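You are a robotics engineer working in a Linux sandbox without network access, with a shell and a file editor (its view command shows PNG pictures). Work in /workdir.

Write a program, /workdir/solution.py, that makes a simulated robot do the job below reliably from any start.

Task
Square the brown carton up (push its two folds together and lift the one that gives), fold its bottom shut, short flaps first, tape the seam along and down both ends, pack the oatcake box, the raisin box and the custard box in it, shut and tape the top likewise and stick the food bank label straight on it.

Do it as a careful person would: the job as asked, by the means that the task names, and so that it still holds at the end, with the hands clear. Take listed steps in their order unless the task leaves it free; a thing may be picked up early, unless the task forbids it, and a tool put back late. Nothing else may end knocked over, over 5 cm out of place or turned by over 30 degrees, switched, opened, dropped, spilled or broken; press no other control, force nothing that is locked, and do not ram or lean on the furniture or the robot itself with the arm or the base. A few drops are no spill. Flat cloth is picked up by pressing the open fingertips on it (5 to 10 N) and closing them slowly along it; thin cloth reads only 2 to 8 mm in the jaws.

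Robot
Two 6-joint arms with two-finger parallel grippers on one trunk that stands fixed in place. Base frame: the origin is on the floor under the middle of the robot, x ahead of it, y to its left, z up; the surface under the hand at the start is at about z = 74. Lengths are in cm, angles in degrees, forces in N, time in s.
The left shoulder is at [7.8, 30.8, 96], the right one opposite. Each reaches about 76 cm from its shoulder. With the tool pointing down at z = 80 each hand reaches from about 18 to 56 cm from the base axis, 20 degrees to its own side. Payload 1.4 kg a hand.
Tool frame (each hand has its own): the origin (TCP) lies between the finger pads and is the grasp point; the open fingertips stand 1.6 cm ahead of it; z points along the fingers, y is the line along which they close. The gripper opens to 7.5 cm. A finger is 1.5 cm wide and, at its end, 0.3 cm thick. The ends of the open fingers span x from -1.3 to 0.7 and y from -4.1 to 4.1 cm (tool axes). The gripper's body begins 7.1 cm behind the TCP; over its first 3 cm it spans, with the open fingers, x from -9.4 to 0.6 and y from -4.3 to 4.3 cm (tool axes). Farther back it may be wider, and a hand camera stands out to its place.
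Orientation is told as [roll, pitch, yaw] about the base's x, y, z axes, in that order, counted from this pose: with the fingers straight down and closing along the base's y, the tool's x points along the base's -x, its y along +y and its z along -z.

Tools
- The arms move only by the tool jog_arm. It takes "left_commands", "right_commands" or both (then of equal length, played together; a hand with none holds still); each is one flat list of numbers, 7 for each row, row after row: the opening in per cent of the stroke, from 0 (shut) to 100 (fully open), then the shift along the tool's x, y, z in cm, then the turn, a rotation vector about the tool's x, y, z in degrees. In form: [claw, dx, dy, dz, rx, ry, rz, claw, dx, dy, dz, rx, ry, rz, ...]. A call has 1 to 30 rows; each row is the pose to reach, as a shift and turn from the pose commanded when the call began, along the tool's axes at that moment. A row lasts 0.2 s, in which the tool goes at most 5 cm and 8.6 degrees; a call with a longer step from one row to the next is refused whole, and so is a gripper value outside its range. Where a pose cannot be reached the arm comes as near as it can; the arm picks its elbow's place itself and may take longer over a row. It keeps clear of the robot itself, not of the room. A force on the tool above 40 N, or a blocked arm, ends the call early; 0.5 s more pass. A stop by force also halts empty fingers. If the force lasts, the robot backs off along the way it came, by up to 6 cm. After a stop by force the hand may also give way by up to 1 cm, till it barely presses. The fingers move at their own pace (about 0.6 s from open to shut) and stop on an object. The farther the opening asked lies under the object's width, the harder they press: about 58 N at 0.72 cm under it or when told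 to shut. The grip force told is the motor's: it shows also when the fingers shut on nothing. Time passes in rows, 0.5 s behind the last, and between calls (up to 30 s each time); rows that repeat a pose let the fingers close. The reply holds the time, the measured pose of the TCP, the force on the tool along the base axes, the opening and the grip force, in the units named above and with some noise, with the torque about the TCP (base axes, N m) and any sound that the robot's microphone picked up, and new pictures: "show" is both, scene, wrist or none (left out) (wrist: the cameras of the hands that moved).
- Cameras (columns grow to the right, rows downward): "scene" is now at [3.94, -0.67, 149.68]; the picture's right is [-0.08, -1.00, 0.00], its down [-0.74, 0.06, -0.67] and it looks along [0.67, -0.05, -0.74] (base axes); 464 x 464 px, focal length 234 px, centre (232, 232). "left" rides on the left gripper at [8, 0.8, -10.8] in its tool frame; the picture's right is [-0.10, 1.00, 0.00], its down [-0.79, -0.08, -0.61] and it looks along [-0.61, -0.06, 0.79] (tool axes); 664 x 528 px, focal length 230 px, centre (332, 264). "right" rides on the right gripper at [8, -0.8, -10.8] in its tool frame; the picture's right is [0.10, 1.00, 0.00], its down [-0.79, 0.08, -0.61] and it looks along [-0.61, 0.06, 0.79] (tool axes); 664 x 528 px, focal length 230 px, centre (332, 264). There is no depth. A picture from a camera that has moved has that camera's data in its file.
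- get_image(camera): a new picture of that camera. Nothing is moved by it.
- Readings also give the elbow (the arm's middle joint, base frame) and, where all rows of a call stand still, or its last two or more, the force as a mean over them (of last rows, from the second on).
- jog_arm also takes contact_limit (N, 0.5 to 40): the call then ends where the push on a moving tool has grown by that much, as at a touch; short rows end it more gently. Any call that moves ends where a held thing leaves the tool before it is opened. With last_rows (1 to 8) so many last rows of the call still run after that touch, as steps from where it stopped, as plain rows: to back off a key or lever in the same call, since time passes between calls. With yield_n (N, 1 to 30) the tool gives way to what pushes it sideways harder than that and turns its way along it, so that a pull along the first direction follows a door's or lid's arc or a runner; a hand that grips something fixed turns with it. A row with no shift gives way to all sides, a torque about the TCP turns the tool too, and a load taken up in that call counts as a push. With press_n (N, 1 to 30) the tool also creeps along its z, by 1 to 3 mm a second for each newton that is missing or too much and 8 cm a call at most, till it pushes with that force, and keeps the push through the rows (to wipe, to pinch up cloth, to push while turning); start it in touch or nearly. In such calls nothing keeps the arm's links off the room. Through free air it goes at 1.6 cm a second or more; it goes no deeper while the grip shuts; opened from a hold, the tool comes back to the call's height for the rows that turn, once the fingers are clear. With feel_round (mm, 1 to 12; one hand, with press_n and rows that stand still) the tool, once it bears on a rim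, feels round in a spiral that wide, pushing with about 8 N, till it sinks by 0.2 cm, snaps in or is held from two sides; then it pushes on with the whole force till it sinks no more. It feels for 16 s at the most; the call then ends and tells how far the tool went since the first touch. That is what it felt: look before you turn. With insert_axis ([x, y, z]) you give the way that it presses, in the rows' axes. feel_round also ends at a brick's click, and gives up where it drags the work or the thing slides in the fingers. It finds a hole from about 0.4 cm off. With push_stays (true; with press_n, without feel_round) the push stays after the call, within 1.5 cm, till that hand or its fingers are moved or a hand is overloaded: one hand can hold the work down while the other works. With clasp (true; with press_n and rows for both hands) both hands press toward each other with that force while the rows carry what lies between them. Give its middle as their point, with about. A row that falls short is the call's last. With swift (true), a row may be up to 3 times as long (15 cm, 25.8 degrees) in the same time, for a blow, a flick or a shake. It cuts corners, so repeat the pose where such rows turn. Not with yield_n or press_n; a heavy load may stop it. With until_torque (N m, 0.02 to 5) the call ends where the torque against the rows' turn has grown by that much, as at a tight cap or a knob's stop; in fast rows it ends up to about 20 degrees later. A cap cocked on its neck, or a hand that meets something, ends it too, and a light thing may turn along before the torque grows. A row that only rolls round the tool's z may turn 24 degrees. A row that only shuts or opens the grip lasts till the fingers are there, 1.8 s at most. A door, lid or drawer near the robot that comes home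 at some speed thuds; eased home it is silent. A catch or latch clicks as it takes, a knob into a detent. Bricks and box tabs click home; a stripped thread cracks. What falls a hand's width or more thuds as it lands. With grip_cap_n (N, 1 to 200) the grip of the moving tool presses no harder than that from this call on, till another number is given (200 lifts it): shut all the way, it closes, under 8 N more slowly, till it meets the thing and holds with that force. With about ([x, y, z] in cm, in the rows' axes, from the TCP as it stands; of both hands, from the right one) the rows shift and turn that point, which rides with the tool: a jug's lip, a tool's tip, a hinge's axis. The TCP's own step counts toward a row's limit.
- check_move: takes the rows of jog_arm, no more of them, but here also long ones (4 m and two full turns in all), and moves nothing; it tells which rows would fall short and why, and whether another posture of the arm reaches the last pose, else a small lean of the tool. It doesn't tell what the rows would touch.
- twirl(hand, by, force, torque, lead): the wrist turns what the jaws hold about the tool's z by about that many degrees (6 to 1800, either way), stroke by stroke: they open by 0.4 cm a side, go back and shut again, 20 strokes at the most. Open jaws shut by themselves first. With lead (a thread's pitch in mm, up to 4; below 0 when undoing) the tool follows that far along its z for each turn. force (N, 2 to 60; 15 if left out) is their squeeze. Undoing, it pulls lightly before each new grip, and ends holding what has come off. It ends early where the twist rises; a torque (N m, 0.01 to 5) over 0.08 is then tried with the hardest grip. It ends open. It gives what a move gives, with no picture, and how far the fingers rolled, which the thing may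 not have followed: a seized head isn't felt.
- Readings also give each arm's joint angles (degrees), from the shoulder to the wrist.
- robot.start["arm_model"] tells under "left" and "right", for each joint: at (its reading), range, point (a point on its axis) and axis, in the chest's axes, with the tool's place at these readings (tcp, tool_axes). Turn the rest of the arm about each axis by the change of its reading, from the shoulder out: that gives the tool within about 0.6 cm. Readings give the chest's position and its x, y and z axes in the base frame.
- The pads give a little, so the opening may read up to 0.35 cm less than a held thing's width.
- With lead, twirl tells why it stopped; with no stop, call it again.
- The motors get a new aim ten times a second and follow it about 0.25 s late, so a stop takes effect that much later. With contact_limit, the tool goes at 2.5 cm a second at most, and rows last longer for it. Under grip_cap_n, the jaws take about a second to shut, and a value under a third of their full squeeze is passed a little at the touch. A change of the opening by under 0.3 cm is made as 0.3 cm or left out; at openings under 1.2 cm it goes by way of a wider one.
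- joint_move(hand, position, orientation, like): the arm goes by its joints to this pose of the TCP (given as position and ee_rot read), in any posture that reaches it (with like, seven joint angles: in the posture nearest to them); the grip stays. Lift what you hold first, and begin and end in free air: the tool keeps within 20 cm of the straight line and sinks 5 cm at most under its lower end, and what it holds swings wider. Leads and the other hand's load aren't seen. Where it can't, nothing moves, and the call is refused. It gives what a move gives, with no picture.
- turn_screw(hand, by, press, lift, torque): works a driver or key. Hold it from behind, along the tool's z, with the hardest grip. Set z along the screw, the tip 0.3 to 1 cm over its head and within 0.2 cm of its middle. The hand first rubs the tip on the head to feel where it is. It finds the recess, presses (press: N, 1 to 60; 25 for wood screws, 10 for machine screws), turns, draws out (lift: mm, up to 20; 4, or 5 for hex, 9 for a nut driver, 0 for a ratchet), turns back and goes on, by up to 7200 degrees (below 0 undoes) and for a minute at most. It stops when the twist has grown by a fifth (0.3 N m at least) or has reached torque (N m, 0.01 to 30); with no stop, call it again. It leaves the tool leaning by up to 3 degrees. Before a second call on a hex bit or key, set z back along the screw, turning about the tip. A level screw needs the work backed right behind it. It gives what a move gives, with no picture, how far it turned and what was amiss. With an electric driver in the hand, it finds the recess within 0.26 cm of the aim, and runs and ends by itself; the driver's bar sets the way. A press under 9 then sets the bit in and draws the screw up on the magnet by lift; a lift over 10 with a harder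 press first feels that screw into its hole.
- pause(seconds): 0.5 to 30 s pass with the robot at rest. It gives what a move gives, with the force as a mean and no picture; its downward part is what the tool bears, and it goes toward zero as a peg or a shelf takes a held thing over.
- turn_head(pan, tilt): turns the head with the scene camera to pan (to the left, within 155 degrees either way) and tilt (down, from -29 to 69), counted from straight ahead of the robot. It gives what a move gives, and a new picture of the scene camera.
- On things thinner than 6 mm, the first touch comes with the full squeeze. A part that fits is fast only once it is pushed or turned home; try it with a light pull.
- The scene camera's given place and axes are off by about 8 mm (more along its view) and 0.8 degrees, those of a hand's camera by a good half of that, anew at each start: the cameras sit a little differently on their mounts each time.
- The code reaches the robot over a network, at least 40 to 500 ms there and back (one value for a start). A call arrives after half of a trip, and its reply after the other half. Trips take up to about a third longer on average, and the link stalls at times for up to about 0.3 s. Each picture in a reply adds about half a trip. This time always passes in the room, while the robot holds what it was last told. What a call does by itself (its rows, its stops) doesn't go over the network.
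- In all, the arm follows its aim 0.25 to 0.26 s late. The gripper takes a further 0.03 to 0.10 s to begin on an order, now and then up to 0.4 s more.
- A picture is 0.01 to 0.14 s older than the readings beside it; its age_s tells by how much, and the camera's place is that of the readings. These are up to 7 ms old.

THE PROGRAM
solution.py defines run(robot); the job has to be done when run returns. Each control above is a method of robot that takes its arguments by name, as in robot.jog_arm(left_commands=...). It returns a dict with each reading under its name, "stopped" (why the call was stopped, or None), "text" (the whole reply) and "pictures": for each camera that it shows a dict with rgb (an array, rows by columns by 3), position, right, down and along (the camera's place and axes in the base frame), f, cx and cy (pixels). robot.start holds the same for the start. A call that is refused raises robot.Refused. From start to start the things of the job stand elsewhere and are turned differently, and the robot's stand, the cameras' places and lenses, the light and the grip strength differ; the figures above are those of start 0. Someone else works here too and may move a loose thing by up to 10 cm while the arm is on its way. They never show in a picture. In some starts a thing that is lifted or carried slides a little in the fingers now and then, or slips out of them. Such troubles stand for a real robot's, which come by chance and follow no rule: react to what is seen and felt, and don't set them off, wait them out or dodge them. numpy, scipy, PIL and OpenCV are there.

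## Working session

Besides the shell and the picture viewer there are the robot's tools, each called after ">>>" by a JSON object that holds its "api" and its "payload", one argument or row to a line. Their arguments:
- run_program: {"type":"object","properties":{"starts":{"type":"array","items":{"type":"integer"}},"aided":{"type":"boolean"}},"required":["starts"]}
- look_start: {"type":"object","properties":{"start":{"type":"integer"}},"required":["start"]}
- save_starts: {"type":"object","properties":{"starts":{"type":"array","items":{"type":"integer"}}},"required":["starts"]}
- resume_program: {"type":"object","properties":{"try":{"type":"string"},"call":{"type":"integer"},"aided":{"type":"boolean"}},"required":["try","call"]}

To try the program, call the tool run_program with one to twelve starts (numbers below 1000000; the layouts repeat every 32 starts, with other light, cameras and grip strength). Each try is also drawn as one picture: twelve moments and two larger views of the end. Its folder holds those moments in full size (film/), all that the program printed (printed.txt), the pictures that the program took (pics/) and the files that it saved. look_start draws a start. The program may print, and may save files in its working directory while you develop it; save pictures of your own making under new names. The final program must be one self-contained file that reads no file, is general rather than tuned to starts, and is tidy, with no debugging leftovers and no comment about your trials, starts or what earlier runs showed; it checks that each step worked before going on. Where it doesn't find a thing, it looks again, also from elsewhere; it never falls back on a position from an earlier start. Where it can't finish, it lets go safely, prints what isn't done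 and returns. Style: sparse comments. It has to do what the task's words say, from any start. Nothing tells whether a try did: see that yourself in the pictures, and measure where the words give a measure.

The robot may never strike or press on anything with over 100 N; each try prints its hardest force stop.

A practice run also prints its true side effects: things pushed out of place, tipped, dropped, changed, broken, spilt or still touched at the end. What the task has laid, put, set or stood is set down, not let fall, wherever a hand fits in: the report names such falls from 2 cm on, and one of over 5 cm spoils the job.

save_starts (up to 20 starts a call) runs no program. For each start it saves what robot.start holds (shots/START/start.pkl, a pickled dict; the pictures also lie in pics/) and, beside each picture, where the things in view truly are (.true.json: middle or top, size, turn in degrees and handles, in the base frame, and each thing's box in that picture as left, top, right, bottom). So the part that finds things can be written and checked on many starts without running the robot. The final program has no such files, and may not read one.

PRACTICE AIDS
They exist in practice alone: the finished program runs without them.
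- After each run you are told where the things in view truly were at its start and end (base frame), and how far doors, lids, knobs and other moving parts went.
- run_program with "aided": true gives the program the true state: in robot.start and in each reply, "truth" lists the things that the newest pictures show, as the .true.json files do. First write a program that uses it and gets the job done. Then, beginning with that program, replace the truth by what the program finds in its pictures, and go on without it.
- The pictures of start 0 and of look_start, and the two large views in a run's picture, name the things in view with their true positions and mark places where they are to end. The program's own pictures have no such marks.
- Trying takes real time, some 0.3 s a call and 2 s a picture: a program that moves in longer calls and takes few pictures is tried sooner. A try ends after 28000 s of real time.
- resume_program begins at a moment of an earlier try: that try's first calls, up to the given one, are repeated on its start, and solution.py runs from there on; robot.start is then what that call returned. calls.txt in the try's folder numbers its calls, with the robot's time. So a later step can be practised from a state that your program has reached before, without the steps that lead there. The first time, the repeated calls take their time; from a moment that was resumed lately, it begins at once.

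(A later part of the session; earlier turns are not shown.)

>>> {"api": "run_program", "payload": {
  "starts": [2050,2051,2052,2055,2057,2059,2061,2063,2066,2070,2077,1046],
  "aided": true
}}

```text
start 2050: the program ran to its end; ended at 1439 s after 801 calls; force stops 0; side effects: none; picture: runs/167_start2050/film.png
truly, at the start (base frame, cm): brown carton middle [37.0, -12.5, 74.2], turned -90.0 degrees; oatcake box middle [26.3, 6.2, 76.0], turned -99.0 degrees; brown carton inside top [32.5, -12.5, 81.8], turned -90.0 degrees; raisin box middle [37.3, 6.3, 75.8], turned 72.0 degrees; custard box middle [48.2, 11.4, 76.1], turned -106.0 degrees; food bank label middle [59.0, 0.0, 81.5], turned -90.0 degrees; brown carton left bottom flap middle [28.5, -9.0, 74.8], turned to 0.0 degrees (shut 90.0, open 0.0); brown carton front bottom flap middle [28.1, -12.5, 74.2], turned to 0.0 degrees (shut 90.0, open 0.0); brown carton left wall middle [37.0, -9.0, 74.8], turned to 2.0 degrees (shut 90.0, open 0.0); brown carton back bottom flap middle [28.1, -27.5, 75.1], turned to 0.0 degrees (shut 90.0, open 0.0); brown carton back wall middle [37.0, -27.5, 75.1], turned to 178.0 degrees (shut 90.0, open 0.0); brown carton left top flap middle [45.5, -9.0, 74.8], turned to 0.0 degrees (shut 90.0, open 0.0); brown carton front top flap middle [45.9, -12.5, 74.2], turned to 0.0 degrees (shut 90.0, open 0.0); brown carton back top flap middle [45.9, -27.5, 75.1], turned to 0.0 degrees (shut 90.0, open 0.0); label feeder middle [61.6, 0.0, 77.7], turned -90.0 degrees; red tape gun middle [43.4, -49.6, 76.9], turned 10.0 degrees
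truly, at the end (base frame, cm): brown carton middle [46.8, -1.1, 79.2], turned -92.0 degrees; food bank label middle [42.2, -1.5, 84.6], turned 177.0 degrees; red tape gun middle [42.7, -49.8, 76.9], turned 10.0 degrees
truly, parts that move: brown carton left bottom flap turns from 90 (shut) to 0 (open) degrees: 0 at the start, 0 to 163.3 on the way, 89.7 at the end; brown carton front bottom flap turns from 90 (shut) to 0 (open) degrees: 0 at the start, -2.9 to 90.5 on the way, 90 at the end; brown carton left wall turns from 90 (shut) to 0 (open) degrees: 2 at the start, 2 to 135 on the way, 87.4 at the end; brown carton back bottom flap turns from 90 (shut) to 0 (open) degrees: 0 at the start, -4.4 to 90.4 on the way, 90 at the end; brown carton back wall turns from 90 (shut) to 0 (open) degrees: 178 at the start, 45 to 178 on the way, 92.6 at the end; brown carton left top flap turns from 90 (shut) to 0 (open) degrees: 0 at the start, -1.5 to 96.9 on the way, 89.7 at the end; brown carton front top flap turns from 90 (shut) to 0 (open) degrees: 0 at the start, -1 to 90.3 on the way, 90 at the end; brown carton back top flap turns from 90 (shut) to 0 (open) degrees: 0 at the start, -4 to 90.3 on the way, 89.4 at the end
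  ! t70 stopped in row 10 (left hand): the held thing left the tool; the commanded pose is now the measured one
clear_table: an arm was stopped on its way
  ! t406 stopped in row 1 (right hand): the held thing left the tool; the commanded pose is now the measured one
tape_end: an arm was stopped on its way
END stow 1434.6

start 2051: the program ran to its end; ended at 1259 s after 748 calls; force stops 0; side effects: none; picture: runs/167_start2051/film.png
truly, at the start (base frame, cm): brown carton middle [47.0, -7.5, 74.2], turned -90.0 degrees; oatcake box middle [34.4, 17.0, 76.0], turned 64.0 degrees; brown carton inside top [42.5, -7.5, 81.8], turned -90.0 degrees; raisin box middle [47.7, 17.2, 75.8], turned 84.0 degrees; custard box middle [58.7, 15.9, 76.1], turned -134.0 degrees; food bank label middle [69.0, 5.0, 81.5], turned -90.0 degrees; brown carton front bottom flap middle [38.1, -7.5, 74.2], turned to 0.0 degrees (shut 90.0, open 0.0); brown carton left bottom flap middle [38.5, -4.0, 74.8], turned to 0.0 degrees (shut 90.0, open 0.0); brown carton back bottom flap middle [38.1, -22.5, 75.1], turned to 0.0 degrees (shut 90.0, open 0.0); brown carton left wall middle [47.0, -4.0, 74.8], turned to 2.0 degrees (shut 90.0, open 0.0); brown carton back wall middle [47.0, -22.5, 75.1], turned to 178.0 degrees (shut 90.0, open 0.0); brown carton left top flap middle [55.5, -4.0, 74.8], turned to 0.0 degrees (shut 90.0, open 0.0); brown carton front top flap middle [55.9, -7.5, 74.2], turned to 0.0 degrees (shut 90.0, open 0.0); brown carton back top flap middle [55.9, -22.5, 75.1], turned to 0.0 degrees (shut 90.0, open 0.0)
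truly, at the end (base frame, cm): brown carton middle [46.5, -0.1, 79.2], turned -85.0 degrees; food bank label middle [41.8, -1.0, 84.6], turned -173.0 degrees
truly, parts that move: brown carton front bottom flap turns from 90 (shut) to 0 (open) degrees: 0 at the start, -4.2 to 90.4 on the way, 90 at the end; brown carton left bottom flap turns from 90 (shut) to 0 (open) degrees: 0 at the start, 0 to 158.1 on the way, 89.7 at the end; brown carton back bottom flap turns from 90 (shut) to 0 (open) degrees: 0 at the start, -2.7 to 90.4 on the way, 90 at the end; brown carton left wall turns from 90 (shut) to 0 (open) degrees: 2 at the start, 2 to 135 on the way, 87.5 at the end; brown carton back wall turns from 90 (shut) to 0 (open) degrees: 178 at the start, 45 to 178 on the way, 92.5 at the end; brown carton left top flap turns from 90 (shut) to 0 (open) degrees: 0 at the start, -1.5 to 97.2 on the way, 89.7 at the end; brown carton front top flap turns from 90 (shut) to 0 (open) degrees: 0 at the start, -0.6 to 90.3 on the way, 90 at the end; brown carton back top flap turns from 90 (shut) to 0 (open) degrees: 0 at the start, -0.8 to 90.3 on the way, 89.5 at the end
clear_table: the oatcake box has moved
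END stow 1255.4

start 2052: the program ran to its end; ended at 1212 s after 713 calls; force stops 0; side effects: none; picture: runs/167_start2052/film.png
truly, at the start (base frame, cm): brown carton middle [41.4, -18.0, 74.2], turned -84.0 degrees; oatcake box middle [39.7, 10.4, 76.0], turned -120.0 degrees; brown carton inside top [36.9, -18.4, 81.8], turned -84.0 degrees; raisin box middle [51.1, 4.8, 75.8], turned 99.0 degrees; custard box middle [63.1, 7.4, 76.1], turned -34.0 degrees; food bank label middle [70.2, -11.2, 81.5], turned -64.0 degrees; brown carton left bottom flap middle [32.6, -15.3, 74.8], turned to 0.0 degrees (shut 90.0, open 0.0); brown carton front bottom flap middle [32.5, -18.9, 74.2], turned to 0.0 degrees (shut 90.0, open 0.0); brown carton left wall middle [41.0, -14.5, 74.8], turned to 2.0 degrees (shut 90.0, open 0.0); brown carton back bottom flap middle [34.0, -33.8, 75.1], turned to 0.0 degrees (shut 90.0, open 0.0); brown carton back wall middle [42.8, -32.9, 75.1], turned to 178.0 degrees (shut 90.0, open 0.0); brown carton left top flap middle [49.5, -13.7, 74.8], turned to 0.0 degrees (shut 90.0, open 0.0); brown carton front top flap middle [50.2, -17.1, 74.2], turned to 0.0 degrees (shut 90.0, open 0.0); brown carton back top flap middle [51.6, -32.1, 75.1], turned to 0.0 degrees (shut 90.0, open 0.0); label feeder middle [72.5, -10.1, 77.7], turned -64.0 degrees
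truly, at the end (base frame, cm): brown carton middle [47.1, -0.7, 79.2], turned -91.0 degrees; food bank label middle [42.3, -0.3, 84.5], turned 1.0 degrees
truly, parts that move: brown carton left bottom flap turns from 90 (shut) to 0 (open) degrees: 0 at the start, 0 to 164.4 on the way, 89.7 at the end; brown carton front bottom flap turns from 90 (shut) to 0 (open) degrees: 0 at the start, -2.1 to 90.5 on the way, 90 at the end; brown carton left wall turns from 90 (shut) to 0 (open) degrees: 2 at the start, 2 to 135 on the way, 87.4 at the end; brown carton back bottom flap turns from 90 (shut) to 0 (open) degrees: 0 at the start, -3.2 to 90.5 on the way, 90 at the end; brown carton back wall turns from 90 (shut) to 0 (open) degrees: 178 at the start, 45 to 178 on the way, 92.6 at the end; brown carton left top flap turns from 90 (shut) to 0 (open) degrees: 0 at the start, 0 to 97 on the way, 90 at the end; brown carton front top flap turns from 90 (shut) to 0 (open) degrees: 0 at the start, -0.5 to 90.3 on the way, 90.3 at the end; brown carton back top flap turns from 90 (shut) to 0 (open) degrees: 0 at the start, -2.3 to 90.3 on the way, 90.2 at the end
END stow 1208.1

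start 2055: the program ran to its end; ended at 1298 s after 725 calls; force stops 0; side effects: none; picture: runs/167_start2055/film.png
truly, at the start (base frame, cm): brown carton middle [43.9, -6.9, 74.2], turned -69.0 degrees; oatcake box middle [40.2, 14.3, 76.0], turned -96.0 degrees; brown carton inside top [39.8, -8.5, 81.8], turned -69.0 degrees; raisin box middle [49.7, 12.5, 75.8], turned -80.0 degrees; custard box middle [57.1, 25.8, 76.1], turned -90.0 degrees; food bank label middle [71.8, 12.7, 81.5], turned -94.0 degrees; brown carton left bottom flap middle [34.7, -6.6, 74.8], turned to 0.0 degrees (shut 90.0, open 0.0); brown carton front bottom flap middle [35.6, -10.0, 74.2], turned to 0.0 degrees (shut 90.0, open 0.0); brown carton left wall middle [42.7, -3.6, 74.8], turned to 2.0 degrees (shut 90.0, open 0.0); brown carton back bottom flap middle [40.9, -24.1, 75.1], turned to 0.0 degrees (shut 90.0, open 0.0); brown carton back wall middle [49.2, -20.9, 75.1], turned to 178.0 degrees (shut 90.0, open 0.0); brown carton left top flap middle [50.6, -0.6, 74.8], turned to 0.0 degrees (shut 90.0, open 0.0); brown carton front top flap middle [52.2, -3.8, 74.2], turned to 0.0 degrees (shut 90.0, open 0.0); brown carton back top flap middle [57.5, -17.8, 75.1], turned to 0.0 degrees (shut 90.0, open 0.0)
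truly, at the end (base frame, cm): food bank label middle [44.2, 1.0, 84.5], turned -178.0 degrees
truly, parts that move: brown carton left bottom flap turns from 90 (shut) to 0 (open) degrees: 0 at the start, 0 to 158.8 on the way, 89.7 at the end; brown carton front bottom flap turns from 90 (shut) to 0 (open) degrees: 0 at the start, -2.6 to 90.5 on the way, 90 at the end; brown carton left wall turns from 90 (shut) to 0 (open) degrees: 2 at the start, 2 to 135 on the way, 87.4 at the end; brown carton back bottom flap turns from 90 (shut) to 0 (open) degrees: 0 at the start, -9 to 90.5 on the way, 90 at the end; brown carton back wall turns from 90 (shut) to 0 (open) degrees: 178 at the start, 45 to 178 on the way, 92.6 at the end; brown carton left top flap turns from 90 (shut) to 0 (open) degrees: 0 at the start, 0 to 96.7 on the way, 90 at the end; brown carton front top flap turns from 90 (shut) to 0 (open) degrees: 0 at the start, -1.2 to 90.4 on the way, 90.3 at the end; brown carton back top flap turns from 90 (shut) to 0 (open) degrees: 0 at the start, -7.1 to 90.3 on the way, 90.1 at the end
  ! t66 stopped in row 5 (left hand): the held thing left the tool; the commanded pose is now the measured one
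clear_table: an arm was stopped on its way
  ! t1214 stopped in row 6 (left hand): the held thing left the tool; the commanded pose is now the measured one
END stow 1294.6

start 2057: the program ran to its end; ended at 1354 s after 697 calls; force stops 0; side effects: none; picture: runs/167_start2057/film.png
truly, at the start (base frame, cm): brown carton middle [45.9, -16.8, 74.2], turned -54.0 degrees; oatcake box middle [30.3, 14.3, 76.0], turned -58.0 degrees; brown carton inside top [42.3, -19.4, 81.8], turned -54.0 degrees; raisin box middle [44.6, 18.2, 75.8], turned -12.0 degrees; custard box middle [52.9, 5.4, 76.1], turned 50.0 degrees; food bank label middle [66.7, 3.3, 81.5], turned -73.0 degrees; brown carton left bottom flap middle [37.0, -19.0, 74.8], turned to 0.0 degrees (shut 90.0, open 0.0); brown carton front bottom flap middle [38.8, -22.0, 74.2], turned to 0.0 degrees (shut 90.0, open 0.0); brown carton left wall middle [43.9, -13.9, 74.8], turned to 2.0 degrees (shut 90.0, open 0.0); brown carton left top flap middle [50.7, -8.9, 74.8], turned to 0.0 degrees (shut 90.0, open 0.0); brown carton back bottom flap middle [47.6, -34.1, 75.1], turned to 0.0 degrees (shut 90.0, open 0.0); brown carton front top flap middle [53.1, -11.5, 74.2], turned to 0.0 degrees (shut 90.0, open 0.0); brown carton back wall middle [54.8, -28.9, 75.1], turned to 178.0 degrees (shut 90.0, open 0.0); brown carton back top flap middle [62.0, -23.6, 75.1], turned to 0.0 degrees (shut 90.0, open 0.0)
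truly, at the end (base frame, cm): brown carton middle [47.1, -1.1, 79.2], turned -90.0 degrees; food bank label middle [43.0, -1.2, 84.5], turned -3.0 degrees; red tape gun middle [52.9, -53.9, 76.9], turned 25.0 degrees
truly, parts that move: brown carton left bottom flap turns from 90 (shut) to 0 (open) degrees: 0 at the start, 0 to 161.8 on the way, 89.7 at the end; brown carton front bottom flap turns from 90 (shut) to 0 (open) degrees: 0 at the start, -3 to 90.5 on the way, 90 at the end; brown carton left wall turns from 90 (shut) to 0 (open) degrees: 2 at the start, 2 to 135 on the way, 87.5 at the end; brown carton left top flap turns from 90 (shut) to 0 (open) degrees: 0 at the start, -1 to 96.8 on the way, 89.7 at the end; brown carton back bottom flap turns from 90 (shut) to 0 (open) degrees: 0 at the start, -7.9 to 90.5 on the way, 90 at the end; brown carton front top flap turns from 90 (shut) to 0 (open) degrees: 0 at the start, -2.1 to 90.3 on the way, 90.1 at the end; brown carton back wall turns from 90 (shut) to 0 (open) degrees: 178 at the start, 45 to 178 on the way, 92.5 at the end; brown carton back top flap turns from 90 (shut) to 0 (open) degrees: 0 at the start, -8.8 to 90.3 on the way, 90.1 at the end
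END stow 1349.5

start 2059: the program ran to its end; ended at 1278 s after 699 calls; force stops 0; side effects: none; picture: runs/167_start2059/film.png
truly, at the start (base frame, cm): brown carton middle [45.6, -14.8, 74.2], turned -91.0 degrees; oatcake box middle [36.1, 19.6, 76.0], turned -100.0 degrees; brown carton inside top [41.1, -14.7, 81.8], turned -91.0 degrees; raisin box middle [49.0, 6.6, 75.8], turned 25.0 degrees; custard box middle [47.8, 21.0, 76.1], turned -47.0 degrees; food bank label middle [70.5, 0.0, 81.5], turned -110.0 degrees; brown carton left bottom flap middle [37.1, -11.1, 74.8], turned to 0.0 degrees (shut 90.0, open 0.0); brown carton front bottom flap middle [36.7, -14.6, 74.2], turned to 0.0 degrees (shut 90.0, open 0.0); brown carton left wall middle [45.6, -11.3, 74.8], turned to 2.0 degrees (shut 90.0, open 0.0); brown carton back bottom flap middle [36.4, -29.6, 75.1], turned to 0.0 degrees (shut 90.0, open 0.0); brown carton back wall middle [45.3, -29.8, 75.1], turned to 178.0 degrees (shut 90.0, open 0.0); brown carton left top flap middle [54.1, -11.4, 74.8], turned to 0.0 degrees (shut 90.0, open 0.0); brown carton front top flap middle [54.4, -14.9, 74.2], turned to 0.0 degrees (shut 90.0, open 0.0); brown carton back top flap middle [54.2, -29.9, 75.1], turned to 0.0 degrees (shut 90.0, open 0.0); red tape gun middle [49.3, -52.4, 76.9], turned 6.0 degrees; label feeder middle [72.9, -0.8, 77.7], turned -110.0 degrees
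truly, at the end (base frame, cm): food bank label middle [41.3, -0.7, 84.5], turned -175.0 degrees; red tape gun middle [48.4, -51.3, 76.9], turned 11.0 degrees
truly, parts that move: brown carton left bottom flap turns from 90 (shut) to 0 (open) degrees: 0 at the start, 0 to 159.5 on the way, 89.7 at the end; brown carton front bottom flap turns from 90 (shut) to 0 (open) degrees: 0 at the start, -1 to 90.7 on the way, 90 at the end; brown carton left wall turns from 90 (shut) to 0 (open) degrees: 2 at the start, 2 to 135 on the way, 88.6 at the end; brown carton back bottom flap turns from 90 (shut) to 0 (open) degrees: 0 at the start, -4.8 to 90.6 on the way, 90 at the end; brown carton back wall turns from 90 (shut) to 0 (open) degrees: 178 at the start, 45 to 178 on the way, 91.4 at the end; brown carton left top flap turns from 90 (shut) to 0 (open) degrees: 0 at the start, 0 to 96.8 on the way, 89.7 at the end; brown carton front top flap turns from 90 (shut) to 0 (open) degrees: 0 at the start, -1.1 to 90.3 on the way, 90 at the end; brown carton back top flap turns from 90 (shut) to 0 (open) degrees: 0 at the start, -3.6 to 90.3 on the way, 89.7 at the end
clear_table: the oatcake box has moved
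END stow 1274.2

start 2061: the program ran to its end; ended at 1544 s after 840 calls; force stops 0; side effects: none; picture: runs/167_start2061/film.png
truly, at the start (base frame, cm): brown carton middle [42.0, -17.5, 74.2], turned -90.0 degrees; oatcake box middle [28.8, 11.6, 76.0], turned -104.0 degrees; brown carton inside top [37.5, -17.5, 81.8], turned -90.0 degrees; raisin box middle [41.0, 5.0, 75.8], turned -94.0 degrees; custard box middle [51.6, 9.0, 76.1], turned 53.0 degrees; food bank label middle [64.0, -5.0, 81.5], turned -90.0 degrees; brown carton back bottom flap middle [33.1, -32.5, 75.1], turned to 0.0 degrees (shut 90.0, open 0.0); brown carton front bottom flap middle [33.1, -17.5, 74.2], turned to 0.0 degrees (shut 90.0, open 0.0); brown carton left bottom flap middle [33.5, -14.0, 74.8], turned to 0.0 degrees (shut 90.0, open 0.0); brown carton back wall middle [42.0, -32.5, 75.1], turned to 178.0 degrees (shut 90.0, open 0.0); brown carton left wall middle [42.0, -14.0, 74.8], turned to 2.0 degrees (shut 90.0, open 0.0); brown carton back top flap middle [50.9, -32.5, 75.1], turned to 0.0 degrees (shut 90.0, open 0.0); brown carton front top flap middle [50.9, -17.5, 74.2], turned to 0.0 degrees (shut 90.0, open 0.0); brown carton left top flap middle [50.5, -14.0, 74.8], turned to 0.0 degrees (shut 90.0, open 0.0); red tape gun middle [48.4, -54.6, 76.9], turned 10.0 degrees; label feeder middle [66.6, -5.0, 77.7], turned -90.0 degrees
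truly, at the end (base frame, cm): brown carton middle [48.2, -0.5, 79.2], turned -86.0 degrees; food bank label middle [43.4, 0.1, 84.5], turned -174.0 degrees; red tape gun middle [48.4, -54.6, 76.9], turned 11.0 degrees
truly, parts that move: brown carton back bottom flap turns from 90 (shut) to 0 (open) degrees: 0 at the start, -6.2 to 90.6 on the way, 90 at the end; brown carton front bottom flap turns from 90 (shut) to 0 (open) degrees: 0 at the start, -2.3 to 90.6 on the way, 90 at the end; brown carton left bottom flap turns from 90 (shut) to 0 (open) degrees: 0 at the start, 0 to 161.4 on the way, 89.7 at the end; brown carton back wall turns from 90 (shut) to 0 (open) degrees: 178 at the start, 45 to 178 on the way, 90.5 at the end; brown carton left wall turns from 90 (shut) to 0 (open) degrees: 2 at the start, 2 to 135 on the way, 89.5 at the end; brown carton back top flap turns from 90 (shut) to 0 (open) degrees: 0 at the start, -1.5 to 90.3 on the way, 90.2 at the end; brown carton front top flap turns from 90 (shut) to 0 (open) degrees: 0 at the start, -0.3 to 90.3 on the way, 90.3 at the end; brown carton left top flap turns from 90 (shut) to 0 (open) degrees: 0 at the start, 0 to 96.7 on the way, 90 at the end
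  ! t386 heard: thud
  ! t386 stopped in row 21 (right hand): the held thing left the tool; the commanded pose is now the measured one
tape_end: an arm was stopped on its way
  ! t441 stopped in row 8 (right hand): the held thing left the tool; the commanded pose is now the measured one
tape_end: an arm was stopped on its way
  ! t1323 stopped in row 1 (right hand): the held thing left the tool; the commanded pose is now the measured one
tape_end: an arm was stopped on its way
END stow 1540.5

start 2063: the program ran to its end; ended at 1201 s after 700 calls; force stops 0; side effects: none; picture: runs/167_start2063/film.png
truly, at the start (base frame, cm): brown carton middle [48.8, -5.4, 74.2], turned -80.0 degrees; oatcake box middle [42.2, 23.4, 76.0], turned 94.0 degrees; brown carton inside top [44.4, -6.1, 81.8], turned -80.0 degrees; raisin box middle [56.1, 13.6, 75.8], turned -126.0 degrees; custard box middle [60.0, 26.1, 76.1], turned -169.0 degrees; food bank label middle [76.7, 13.3, 81.5], turned -120.0 degrees; brown carton left bottom flap middle [39.8, -3.4, 74.8], turned to 0.0 degrees (shut 90.0, open 0.0); brown carton front bottom flap middle [40.0, -6.9, 74.2], turned to 0.0 degrees (shut 90.0, open 0.0); brown carton back bottom flap middle [42.7, -21.7, 75.1], turned to 0.0 degrees (shut 90.0, open 0.0); brown carton left wall middle [48.2, -1.9, 74.8], turned to 2.0 degrees (shut 90.0, open 0.0); brown carton back wall middle [51.4, -20.1, 75.1], turned to 178.0 degrees (shut 90.0, open 0.0); brown carton left top flap middle [56.5, -0.4, 74.8], turned to 0.0 degrees (shut 90.0, open 0.0); brown carton front top flap middle [57.5, -3.8, 74.2], turned to 0.0 degrees (shut 90.0, open 0.0); brown carton back top flap middle [60.2, -18.5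, 75.1], turned to 0.0 degrees (shut 90.0, open 0.0)
truly, at the end (base frame, cm): food bank label middle [44.2, -0.7, 84.5], turned -173.0 degrees
truly, parts that move: brown carton left bottom flap turns from 90 (shut) to 0 (open) degrees: 0 at the start, 0 to 160.2 on the way, 89.7 at the end; brown carton front bottom flap turns from 90 (shut) to 0 (open) degrees: 0 at the start, -1.3 to 90.5 on the way, 90 at the end; brown carton back bottom flap turns from 90 (shut) to 0 (open) degrees: 0 at the start, -1.5 to 90.5 on the way, 90 at the end; brown carton left wall turns from 90 (shut) to 0 (open) degrees: 2 at the start, 2 to 135 on the way, 88.4 at the end; brown carton back wall turns from 90 (shut) to 0 (open) degrees: 178 at the start, 45 to 178 on the way, 91.6 at the end; brown carton left top flap turns from 90 (shut) to 0 (open) degrees: 0 at the start, 0 to 96.8 on the way, 89.9 at the end; brown carton front top flap turns from 90 (shut) to 0 (open) degrees: 0 at the start, -0.6 to 90.3 on the way, 90.2 at the end; brown carton back top flap turns from 90 (shut) to 0 (open) degrees: 0 at the start, -0.9 to 90.3 on the way, 89.8 at the end
END stow 1197.3

start 2066: the program ran to its end; ended at 1266 s after 744 calls; force stops 1, the hardest at 40 N; side effects: none; picture: runs/167_start2066/film.png
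truly, at the start (base frame, cm): brown carton middle [38.9, -15.7, 74.2], turned -97.0 degrees; oatcake box middle [27.0, 14.4, 76.0], turned 83.0 degrees; brown carton inside top [34.4, -15.2, 81.8], turned -97.0 degrees; raisin box middle [38.3, 5.5, 75.8], turned -98.0 degrees; custard box middle [47.0, 7.4, 76.1], turned -91.0 degrees; food bank label middle [59.6, 6.5, 81.5], turned -56.0 degrees; brown carton back bottom flap middle [28.3, -29.5, 75.1], turned to 0.0 degrees (shut 90.0, open 0.0); brown carton back wall middle [37.1, -30.6, 75.1], turned to 178.0 degrees (shut 90.0, open 0.0); brown carton front bottom flap middle [30.1, -14.6, 74.2], turned to 0.0 degrees (shut 90.0, open 0.0); brown carton left bottom flap middle [30.9, -11.2, 74.8], turned to 0.0 degrees (shut 90.0, open 0.0); brown carton left wall middle [39.3, -12.2, 74.8], turned to 2.0 degrees (shut 90.0, open 0.0); brown carton back top flap middle [45.9, -31.6, 75.1], turned to 0.0 degrees (shut 90.0, open 0.0); brown carton front top flap middle [47.7, -16.7, 74.2], turned to 0.0 degrees (shut 90.0, open 0.0); brown carton left top flap middle [47.7, -13.2, 74.8], turned to 0.0 degrees (shut 90.0, open 0.0); red tape gun middle [41.2, -53.9, 76.9], turned 25.0 degrees
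truly, at the end (base frame, cm): brown carton middle [46.6, -0.9, 79.2], turned -90.0 degrees; food bank label middle [41.1, -0.4, 84.7], turned 4.0 degrees; red tape gun middle [40.2, -54.9, 76.9], turned 17.0 degrees
truly, parts that move: brown carton back bottom flap turns from 90 (shut) to 0 (open) degrees: 0 at the start, -3.3 to 90.5 on the way, 89.9 at the end; brown carton back wall turns from 90 (shut) to 0 (open) degrees: 178 at the start, 45 to 178 on the way, 92.5 at the end; brown carton front bottom flap turns from 90 (shut) to 0 (open) degrees: 0 at the start, -2 to 90.5 on the way, 89.9 at the end; brown carton left bottom flap turns from 90 (shut) to 0 (open) degrees: 0 at the start, 0 to 158.1 on the way, 89.6 at the end; brown carton left wall turns from 90 (shut) to 0 (open) degrees: 2 at the start, 2 to 135 on the way, 87.5 at the end; brown carton back top flap turns from 90 (shut) to 0 (open) degrees: 0 at the start, -1.6 to 90.3 on the way, 89.2 at the end; brown carton front top flap turns from 90 (shut) to 0 (open) degrees: 0 at the start, -1.1 to 90.3 on the way, 90 at the end; brown carton left top flap turns from 90 (shut) to 0 (open) degrees: 0 at the start, -1.5 to 97.3 on the way, 89.7 at the end
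  ! t114 stopped in row 4 (right hand): the force on the tool passed its limit at 40 N (the readings are from after the stop); the commanded pose is now the measured one
square_up: an arm was stopped
pack: the oatcake box has moved
END stow 1263.1

start 2070: the program ran to its end; ended at 2246 s after 1101 calls; force stops 1, the hardest at 40 N; side effects: none; picture: runs/167_start2070/film.png
truly, at the start (base frame, cm): brown carton middle [47.8, -13.4, 74.2], turned -80.0 degrees; oatcake box middle [30.9, 8.1, 76.0], turned -90.0 degrees; brown carton inside top [43.4, -14.2, 81.8], turned -80.0 degrees; raisin box middle [39.5, 11.1, 75.8], turned -74.0 degrees; custard box middle [50.5, 16.2, 76.1], turned 100.0 degrees; food bank label middle [60.3, 7.9, 81.5], turned -98.0 degrees; brown carton front bottom flap middle [39.1, -14.9, 74.2], turned to 0.0 degrees (shut 90.0, open 0.0); brown carton left bottom flap middle [38.9, -11.4, 74.8], turned to 0.0 degrees (shut 90.0, open 0.0); brown carton back bottom flap middle [41.7, -29.7, 75.1], turned to 0.0 degrees (shut 90.0, open 0.0); brown carton left wall middle [47.2, -9.9, 74.8], turned to 2.0 degrees (shut 90.0, open 0.0); brown carton back wall middle [50.4, -28.2, 75.1], turned to 178.0 degrees (shut 90.0, open 0.0); brown carton left top flap middle [55.6, -8.5, 74.8], turned to 0.0 degrees (shut 90.0, open 0.0); brown carton front top flap middle [56.6, -11.9, 74.2], turned to 0.0 degrees (shut 90.0, open 0.0); brown carton back top flap middle [59.2, -26.6, 75.1], turned to 0.0 degrees (shut 90.0, open 0.0); label feeder middle [62.9, 7.6, 77.7], turned -98.0 degrees; red tape gun middle [48.8, -49.7, 76.9], turned 3.0 degrees
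truly, at the end (base frame, cm): brown carton middle [46.8, -0.1, 79.2], turned -87.0 degrees; food bank label middle [42.0, -1.0, 84.5], turned -176.0 degrees; red tape gun middle [47.5, -49.2, 76.9], turned 4.0 degrees
truly, parts that move: brown carton front bottom flap turns from 90 (shut) to 0 (open) degrees: 0 at the start, -2.7 to 90.5 on the way, 90 at the end; brown carton left bottom flap turns from 90 (shut) to 0 (open) degrees: 0 at the start, 0 to 158.6 on the way, 89.7 at the end; brown carton back bottom flap turns from 90 (shut) to 0 (open) degrees: 0 at the start, -6.9 to 90.5 on the way, 90 at the end; brown carton left wall turns from 90 (shut) to 0 (open) degrees: 2 at the start, 2 to 135 on the way, 87.5 at the end; brown carton back wall turns from 90 (shut) to 0 (open) degrees: 178 at the start, 45 to 178 on the way, 92.5 at the end; brown carton left top flap turns from 90 (shut) to 0 (open) degrees: 0 at the start, -2 to 96.9 on the way, 89.7 at the end; brown carton front top flap turns from 90 (shut) to 0 (open) degrees: 0 at the start, -1.4 to 90.3 on the way, 90 at the end; brown carton back top flap turns from 90 (shut) to 0 (open) degrees: 0 at the start, -4.6 to 90.3 on the way, 89.9 at the end
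tape_end: the tape does not catch on the wall
  ! t547 right hand out of reach, approached as far as the arm can: row 1 (row 1: the arm can't take that pose from this posture; short by 0.0 cm and 4.0 degrees)
  ! t591 heard: thud, thud
  ! t591 stopped in row 30 (left hand): the force on the tool passed its limit at 40 N (the readings are from after the stop); the commanded pose is now the measured one
tape_end: an arm was stopped on its way
tape_end: the tape does not catch on the wall
tape_end: the tape does not catch on the wall
  ! t900 heard: thud
  ! t900 stopped in row 5 (right hand): the held thing left the tool; the commanded pose is now the measured one
tape_end: an arm was stopped
  ! t1172 heard: thud
  ! t1172 stopped in row 5 (right hand): the held thing left the tool; the commanded pose is now the measured one
tape_end: an arm was stopped
tape_end: the tape does not catch on the wall
END stow 2240.3

start 2077: the program ran to its end; ended at 1543 s after 865 calls; force stops 0; side effects: none; picture: runs/167_start2077/film.png
truly, at the start (base frame, cm): oatcake box middle [30.9, 18.7, 76.0], turned 97.0 degrees; brown carton inside top [40.5, -1.6, 81.8], turned -99.0 degrees; raisin box middle [41.6, 17.9, 75.8], turned -70.0 degrees; custard box middle [52.7, 25.6, 76.1], turned 123.0 degrees; food bank label middle [66.4, 20.7, 81.5], turned -111.0 degrees; brown carton front bottom flap middle [36.2, -0.9, 74.2], turned to 0.0 degrees (shut 90.0, open 0.0); brown carton left bottom flap middle [37.1, 2.5, 74.8], turned to 0.0 degrees (shut 90.0, open 0.0); brown carton back bottom flap middle [33.7, -15.7, 75.1], turned to 0.0 degrees (shut 90.0, open 0.0); brown carton left wall middle [45.5, 1.1, 74.8], turned to 2.0 degrees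 (shut 90.0, open 0.0); brown carton back wall middle [42.5, -17.2, 75.1], turned to 178.0 degrees (shut 90.0, open 0.0); brown carton front top flap middle [53.7, -3.8, 74.2], turned to 0.0 degrees (shut 90.0, open 0.0); brown carton left top flap middle [53.9, -0.3, 74.8], turned to 0.0 degrees (shut 90.0, open 0.0); brown carton back top flap middle [51.2, -18.6, 75.1], turned to 0.0 degrees (shut 90.0, open 0.0); red tape gun middle [45.9, -41.5, 76.9], turned 28.0 degrees
truly, at the end (base frame, cm): food bank label middle [43.6, 0.5, 84.5], turned -176.0 degrees; red tape gun middle [46.8, -40.8, 76.9], turned 31.0 degrees
truly, parts that move: brown carton front bottom flap turns from 90 (shut) to 0 (open) degrees: 0 at the start, -1.5 to 90.5 on the way, 90 at the end; brown carton left bottom flap turns from 90 (shut) to 0 (open) degrees: 0 at the start, 0 to 157.7 on the way, 89.7 at the end; brown carton back bottom flap turns from 90 (shut) to 0 (open) degrees: 0 at the start, -10.2 to 90.7 on the way, 90 at the end; brown carton left wall turns from 90 (shut) to 0 (open) degrees: 2 at the start, 2 to 135 on the way, 88.6 at the end; brown carton back wall turns from 90 (shut) to 0 (open) degrees: 178 at the start, 45 to 178 on the way, 91.4 at the end; brown carton front top flap turns from 90 (shut) to 0 (open) degrees: 0 at the start, -1.5 to 90.3 on the way, 90.1 at the end; brown carton left top flap turns from 90 (shut) to 0 (open) degrees: 0 at the start, -0.1 to 96.4 on the way, 89.7 at the end; brown carton back top flap turns from 90 (shut) to 0 (open) degrees: 0 at the start, -8.4 to 90.4 on the way, 90 at the end
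  ! t584 heard: thud
  ! t584 stopped in row 5 (right hand): the held thing left the tool; the commanded pose is now the measured one
tape_end: an arm was stopped
  ! t1136 stopped in row 23 (right hand): the held thing left the tool; the commanded pose is now the measured one
tape_end: an arm was stopped on its way
END stow 1538.9

start 1046: the program ran to its end; ended at 2004 s after 1040 calls; force stops 0; side effects: none; picture: runs/167_start1046/film.png
truly, at the start (base frame, cm): brown carton middle [47.8, -13.4, 74.2], turned -80.0 degrees; oatcake box middle [30.9, 8.1, 76.0], turned -90.0 degrees; brown carton inside top [43.4, -14.2, 81.8], turned -80.0 degrees; raisin box middle [39.5, 11.1, 75.8], turned -74.0 degrees; custard box middle [50.5, 16.2, 76.1], turned 100.0 degrees; food bank label middle [60.3, 7.9, 81.5], turned -98.0 degrees; brown carton front bottom flap middle [39.1, -14.9, 74.2], turned to 0.0 degrees (shut 90.0, open 0.0); brown carton left bottom flap middle [38.9, -11.4, 74.8], turned to 0.0 degrees (shut 90.0, open 0.0); brown carton back bottom flap middle [41.7, -29.7, 75.1], turned to 0.0 degrees (shut 90.0, open 0.0); brown carton left wall middle [47.2, -9.9, 74.8], turned to 2.0 degrees (shut 90.0, open 0.0); brown carton back wall middle [50.4, -28.2, 75.1], turned to 178.0 degrees (shut 90.0, open 0.0); brown carton left top flap middle [55.6, -8.5, 74.8], turned to 0.0 degrees (shut 90.0, open 0.0); brown carton front top flap middle [56.6, -11.9, 74.2], turned to 0.0 degrees (shut 90.0, open 0.0); brown carton back top flap middle [59.2, -26.6, 75.1], turned to 0.0 degrees (shut 90.0, open 0.0); red tape gun middle [48.8, -49.7, 76.9], turned 3.0 degrees; label feeder middle [62.9, 7.6, 77.7], turned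 -98.0 degrees
truly, at the end (base frame, cm): brown carton middle [46.7, -0.3, 79.2], turned -87.0 degrees; food bank label middle [42.0, -1.0, 84.6], turned -176.0 degrees; red tape gun middle [48.3, -49.9, 76.9], turned 3.0 degrees
truly, parts that move: brown carton front bottom flap turns from 90 (shut) to 0 (open) degrees: 0 at the start, -2.7 to 90.4 on the way, 90 at the end; brown carton left bottom flap turns from 90 (shut) to 0 (open) degrees: 0 at the start, 0 to 158.3 on the way, 89.7 at the end; brown carton back bottom flap turns from 90 (shut) to 0 (open) degrees: 0 at the start, -6.4 to 90.5 on the way, 90 at the end; brown carton left wall turns from 90 (shut) to 0 (open) degrees: 2 at the start, 2 to 135 on the way, 87.5 at the end; brown carton back wall turns from 90 (shut) to 0 (open) degrees: 178 at the start, 45 to 178 on the way, 92.5 at the end; brown carton left top flap turns from 90 (shut) to 0 (open) degrees: 0 at the start, -1.8 to 97 on the way, 89.9 at the end; brown carton front top flap turns from 90 (shut) to 0 (open) degrees: 0 at the start, -1.7 to 90.3 on the way, 90.1 at the end; brown carton back top flap turns from 90 (shut) to 0 (open) degrees: 0 at the start, -4.5 to 90.3 on the way, 90.2 at the end
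square_up: found no hold on the lower layer
tape_end: the tape does not catch on the wall
  ! t609 heard: thud
  ! t609 stopped in row 27 (right hand): the held thing left the tool; the commanded pose is now the measured one
tape_end: an arm was stopped on its way
  ! t677 right hand out of reach, approached as far as the arm can: row 1 (row 1: the arm can't take that pose from this posture; short by 0.0 cm and 4.0 degrees)
tape_end: the tape does not catch on the wall
tape_end: the tape does not catch on the wall
tape_end: the tape does not catch on the wall
  ! t1836 right hand out of reach, approached as far as the arm can: row 1 (row 1: the arm can't take that pose from this posture; short by 0.0 cm and 4.0 degrees)
END stow 1999.7
```

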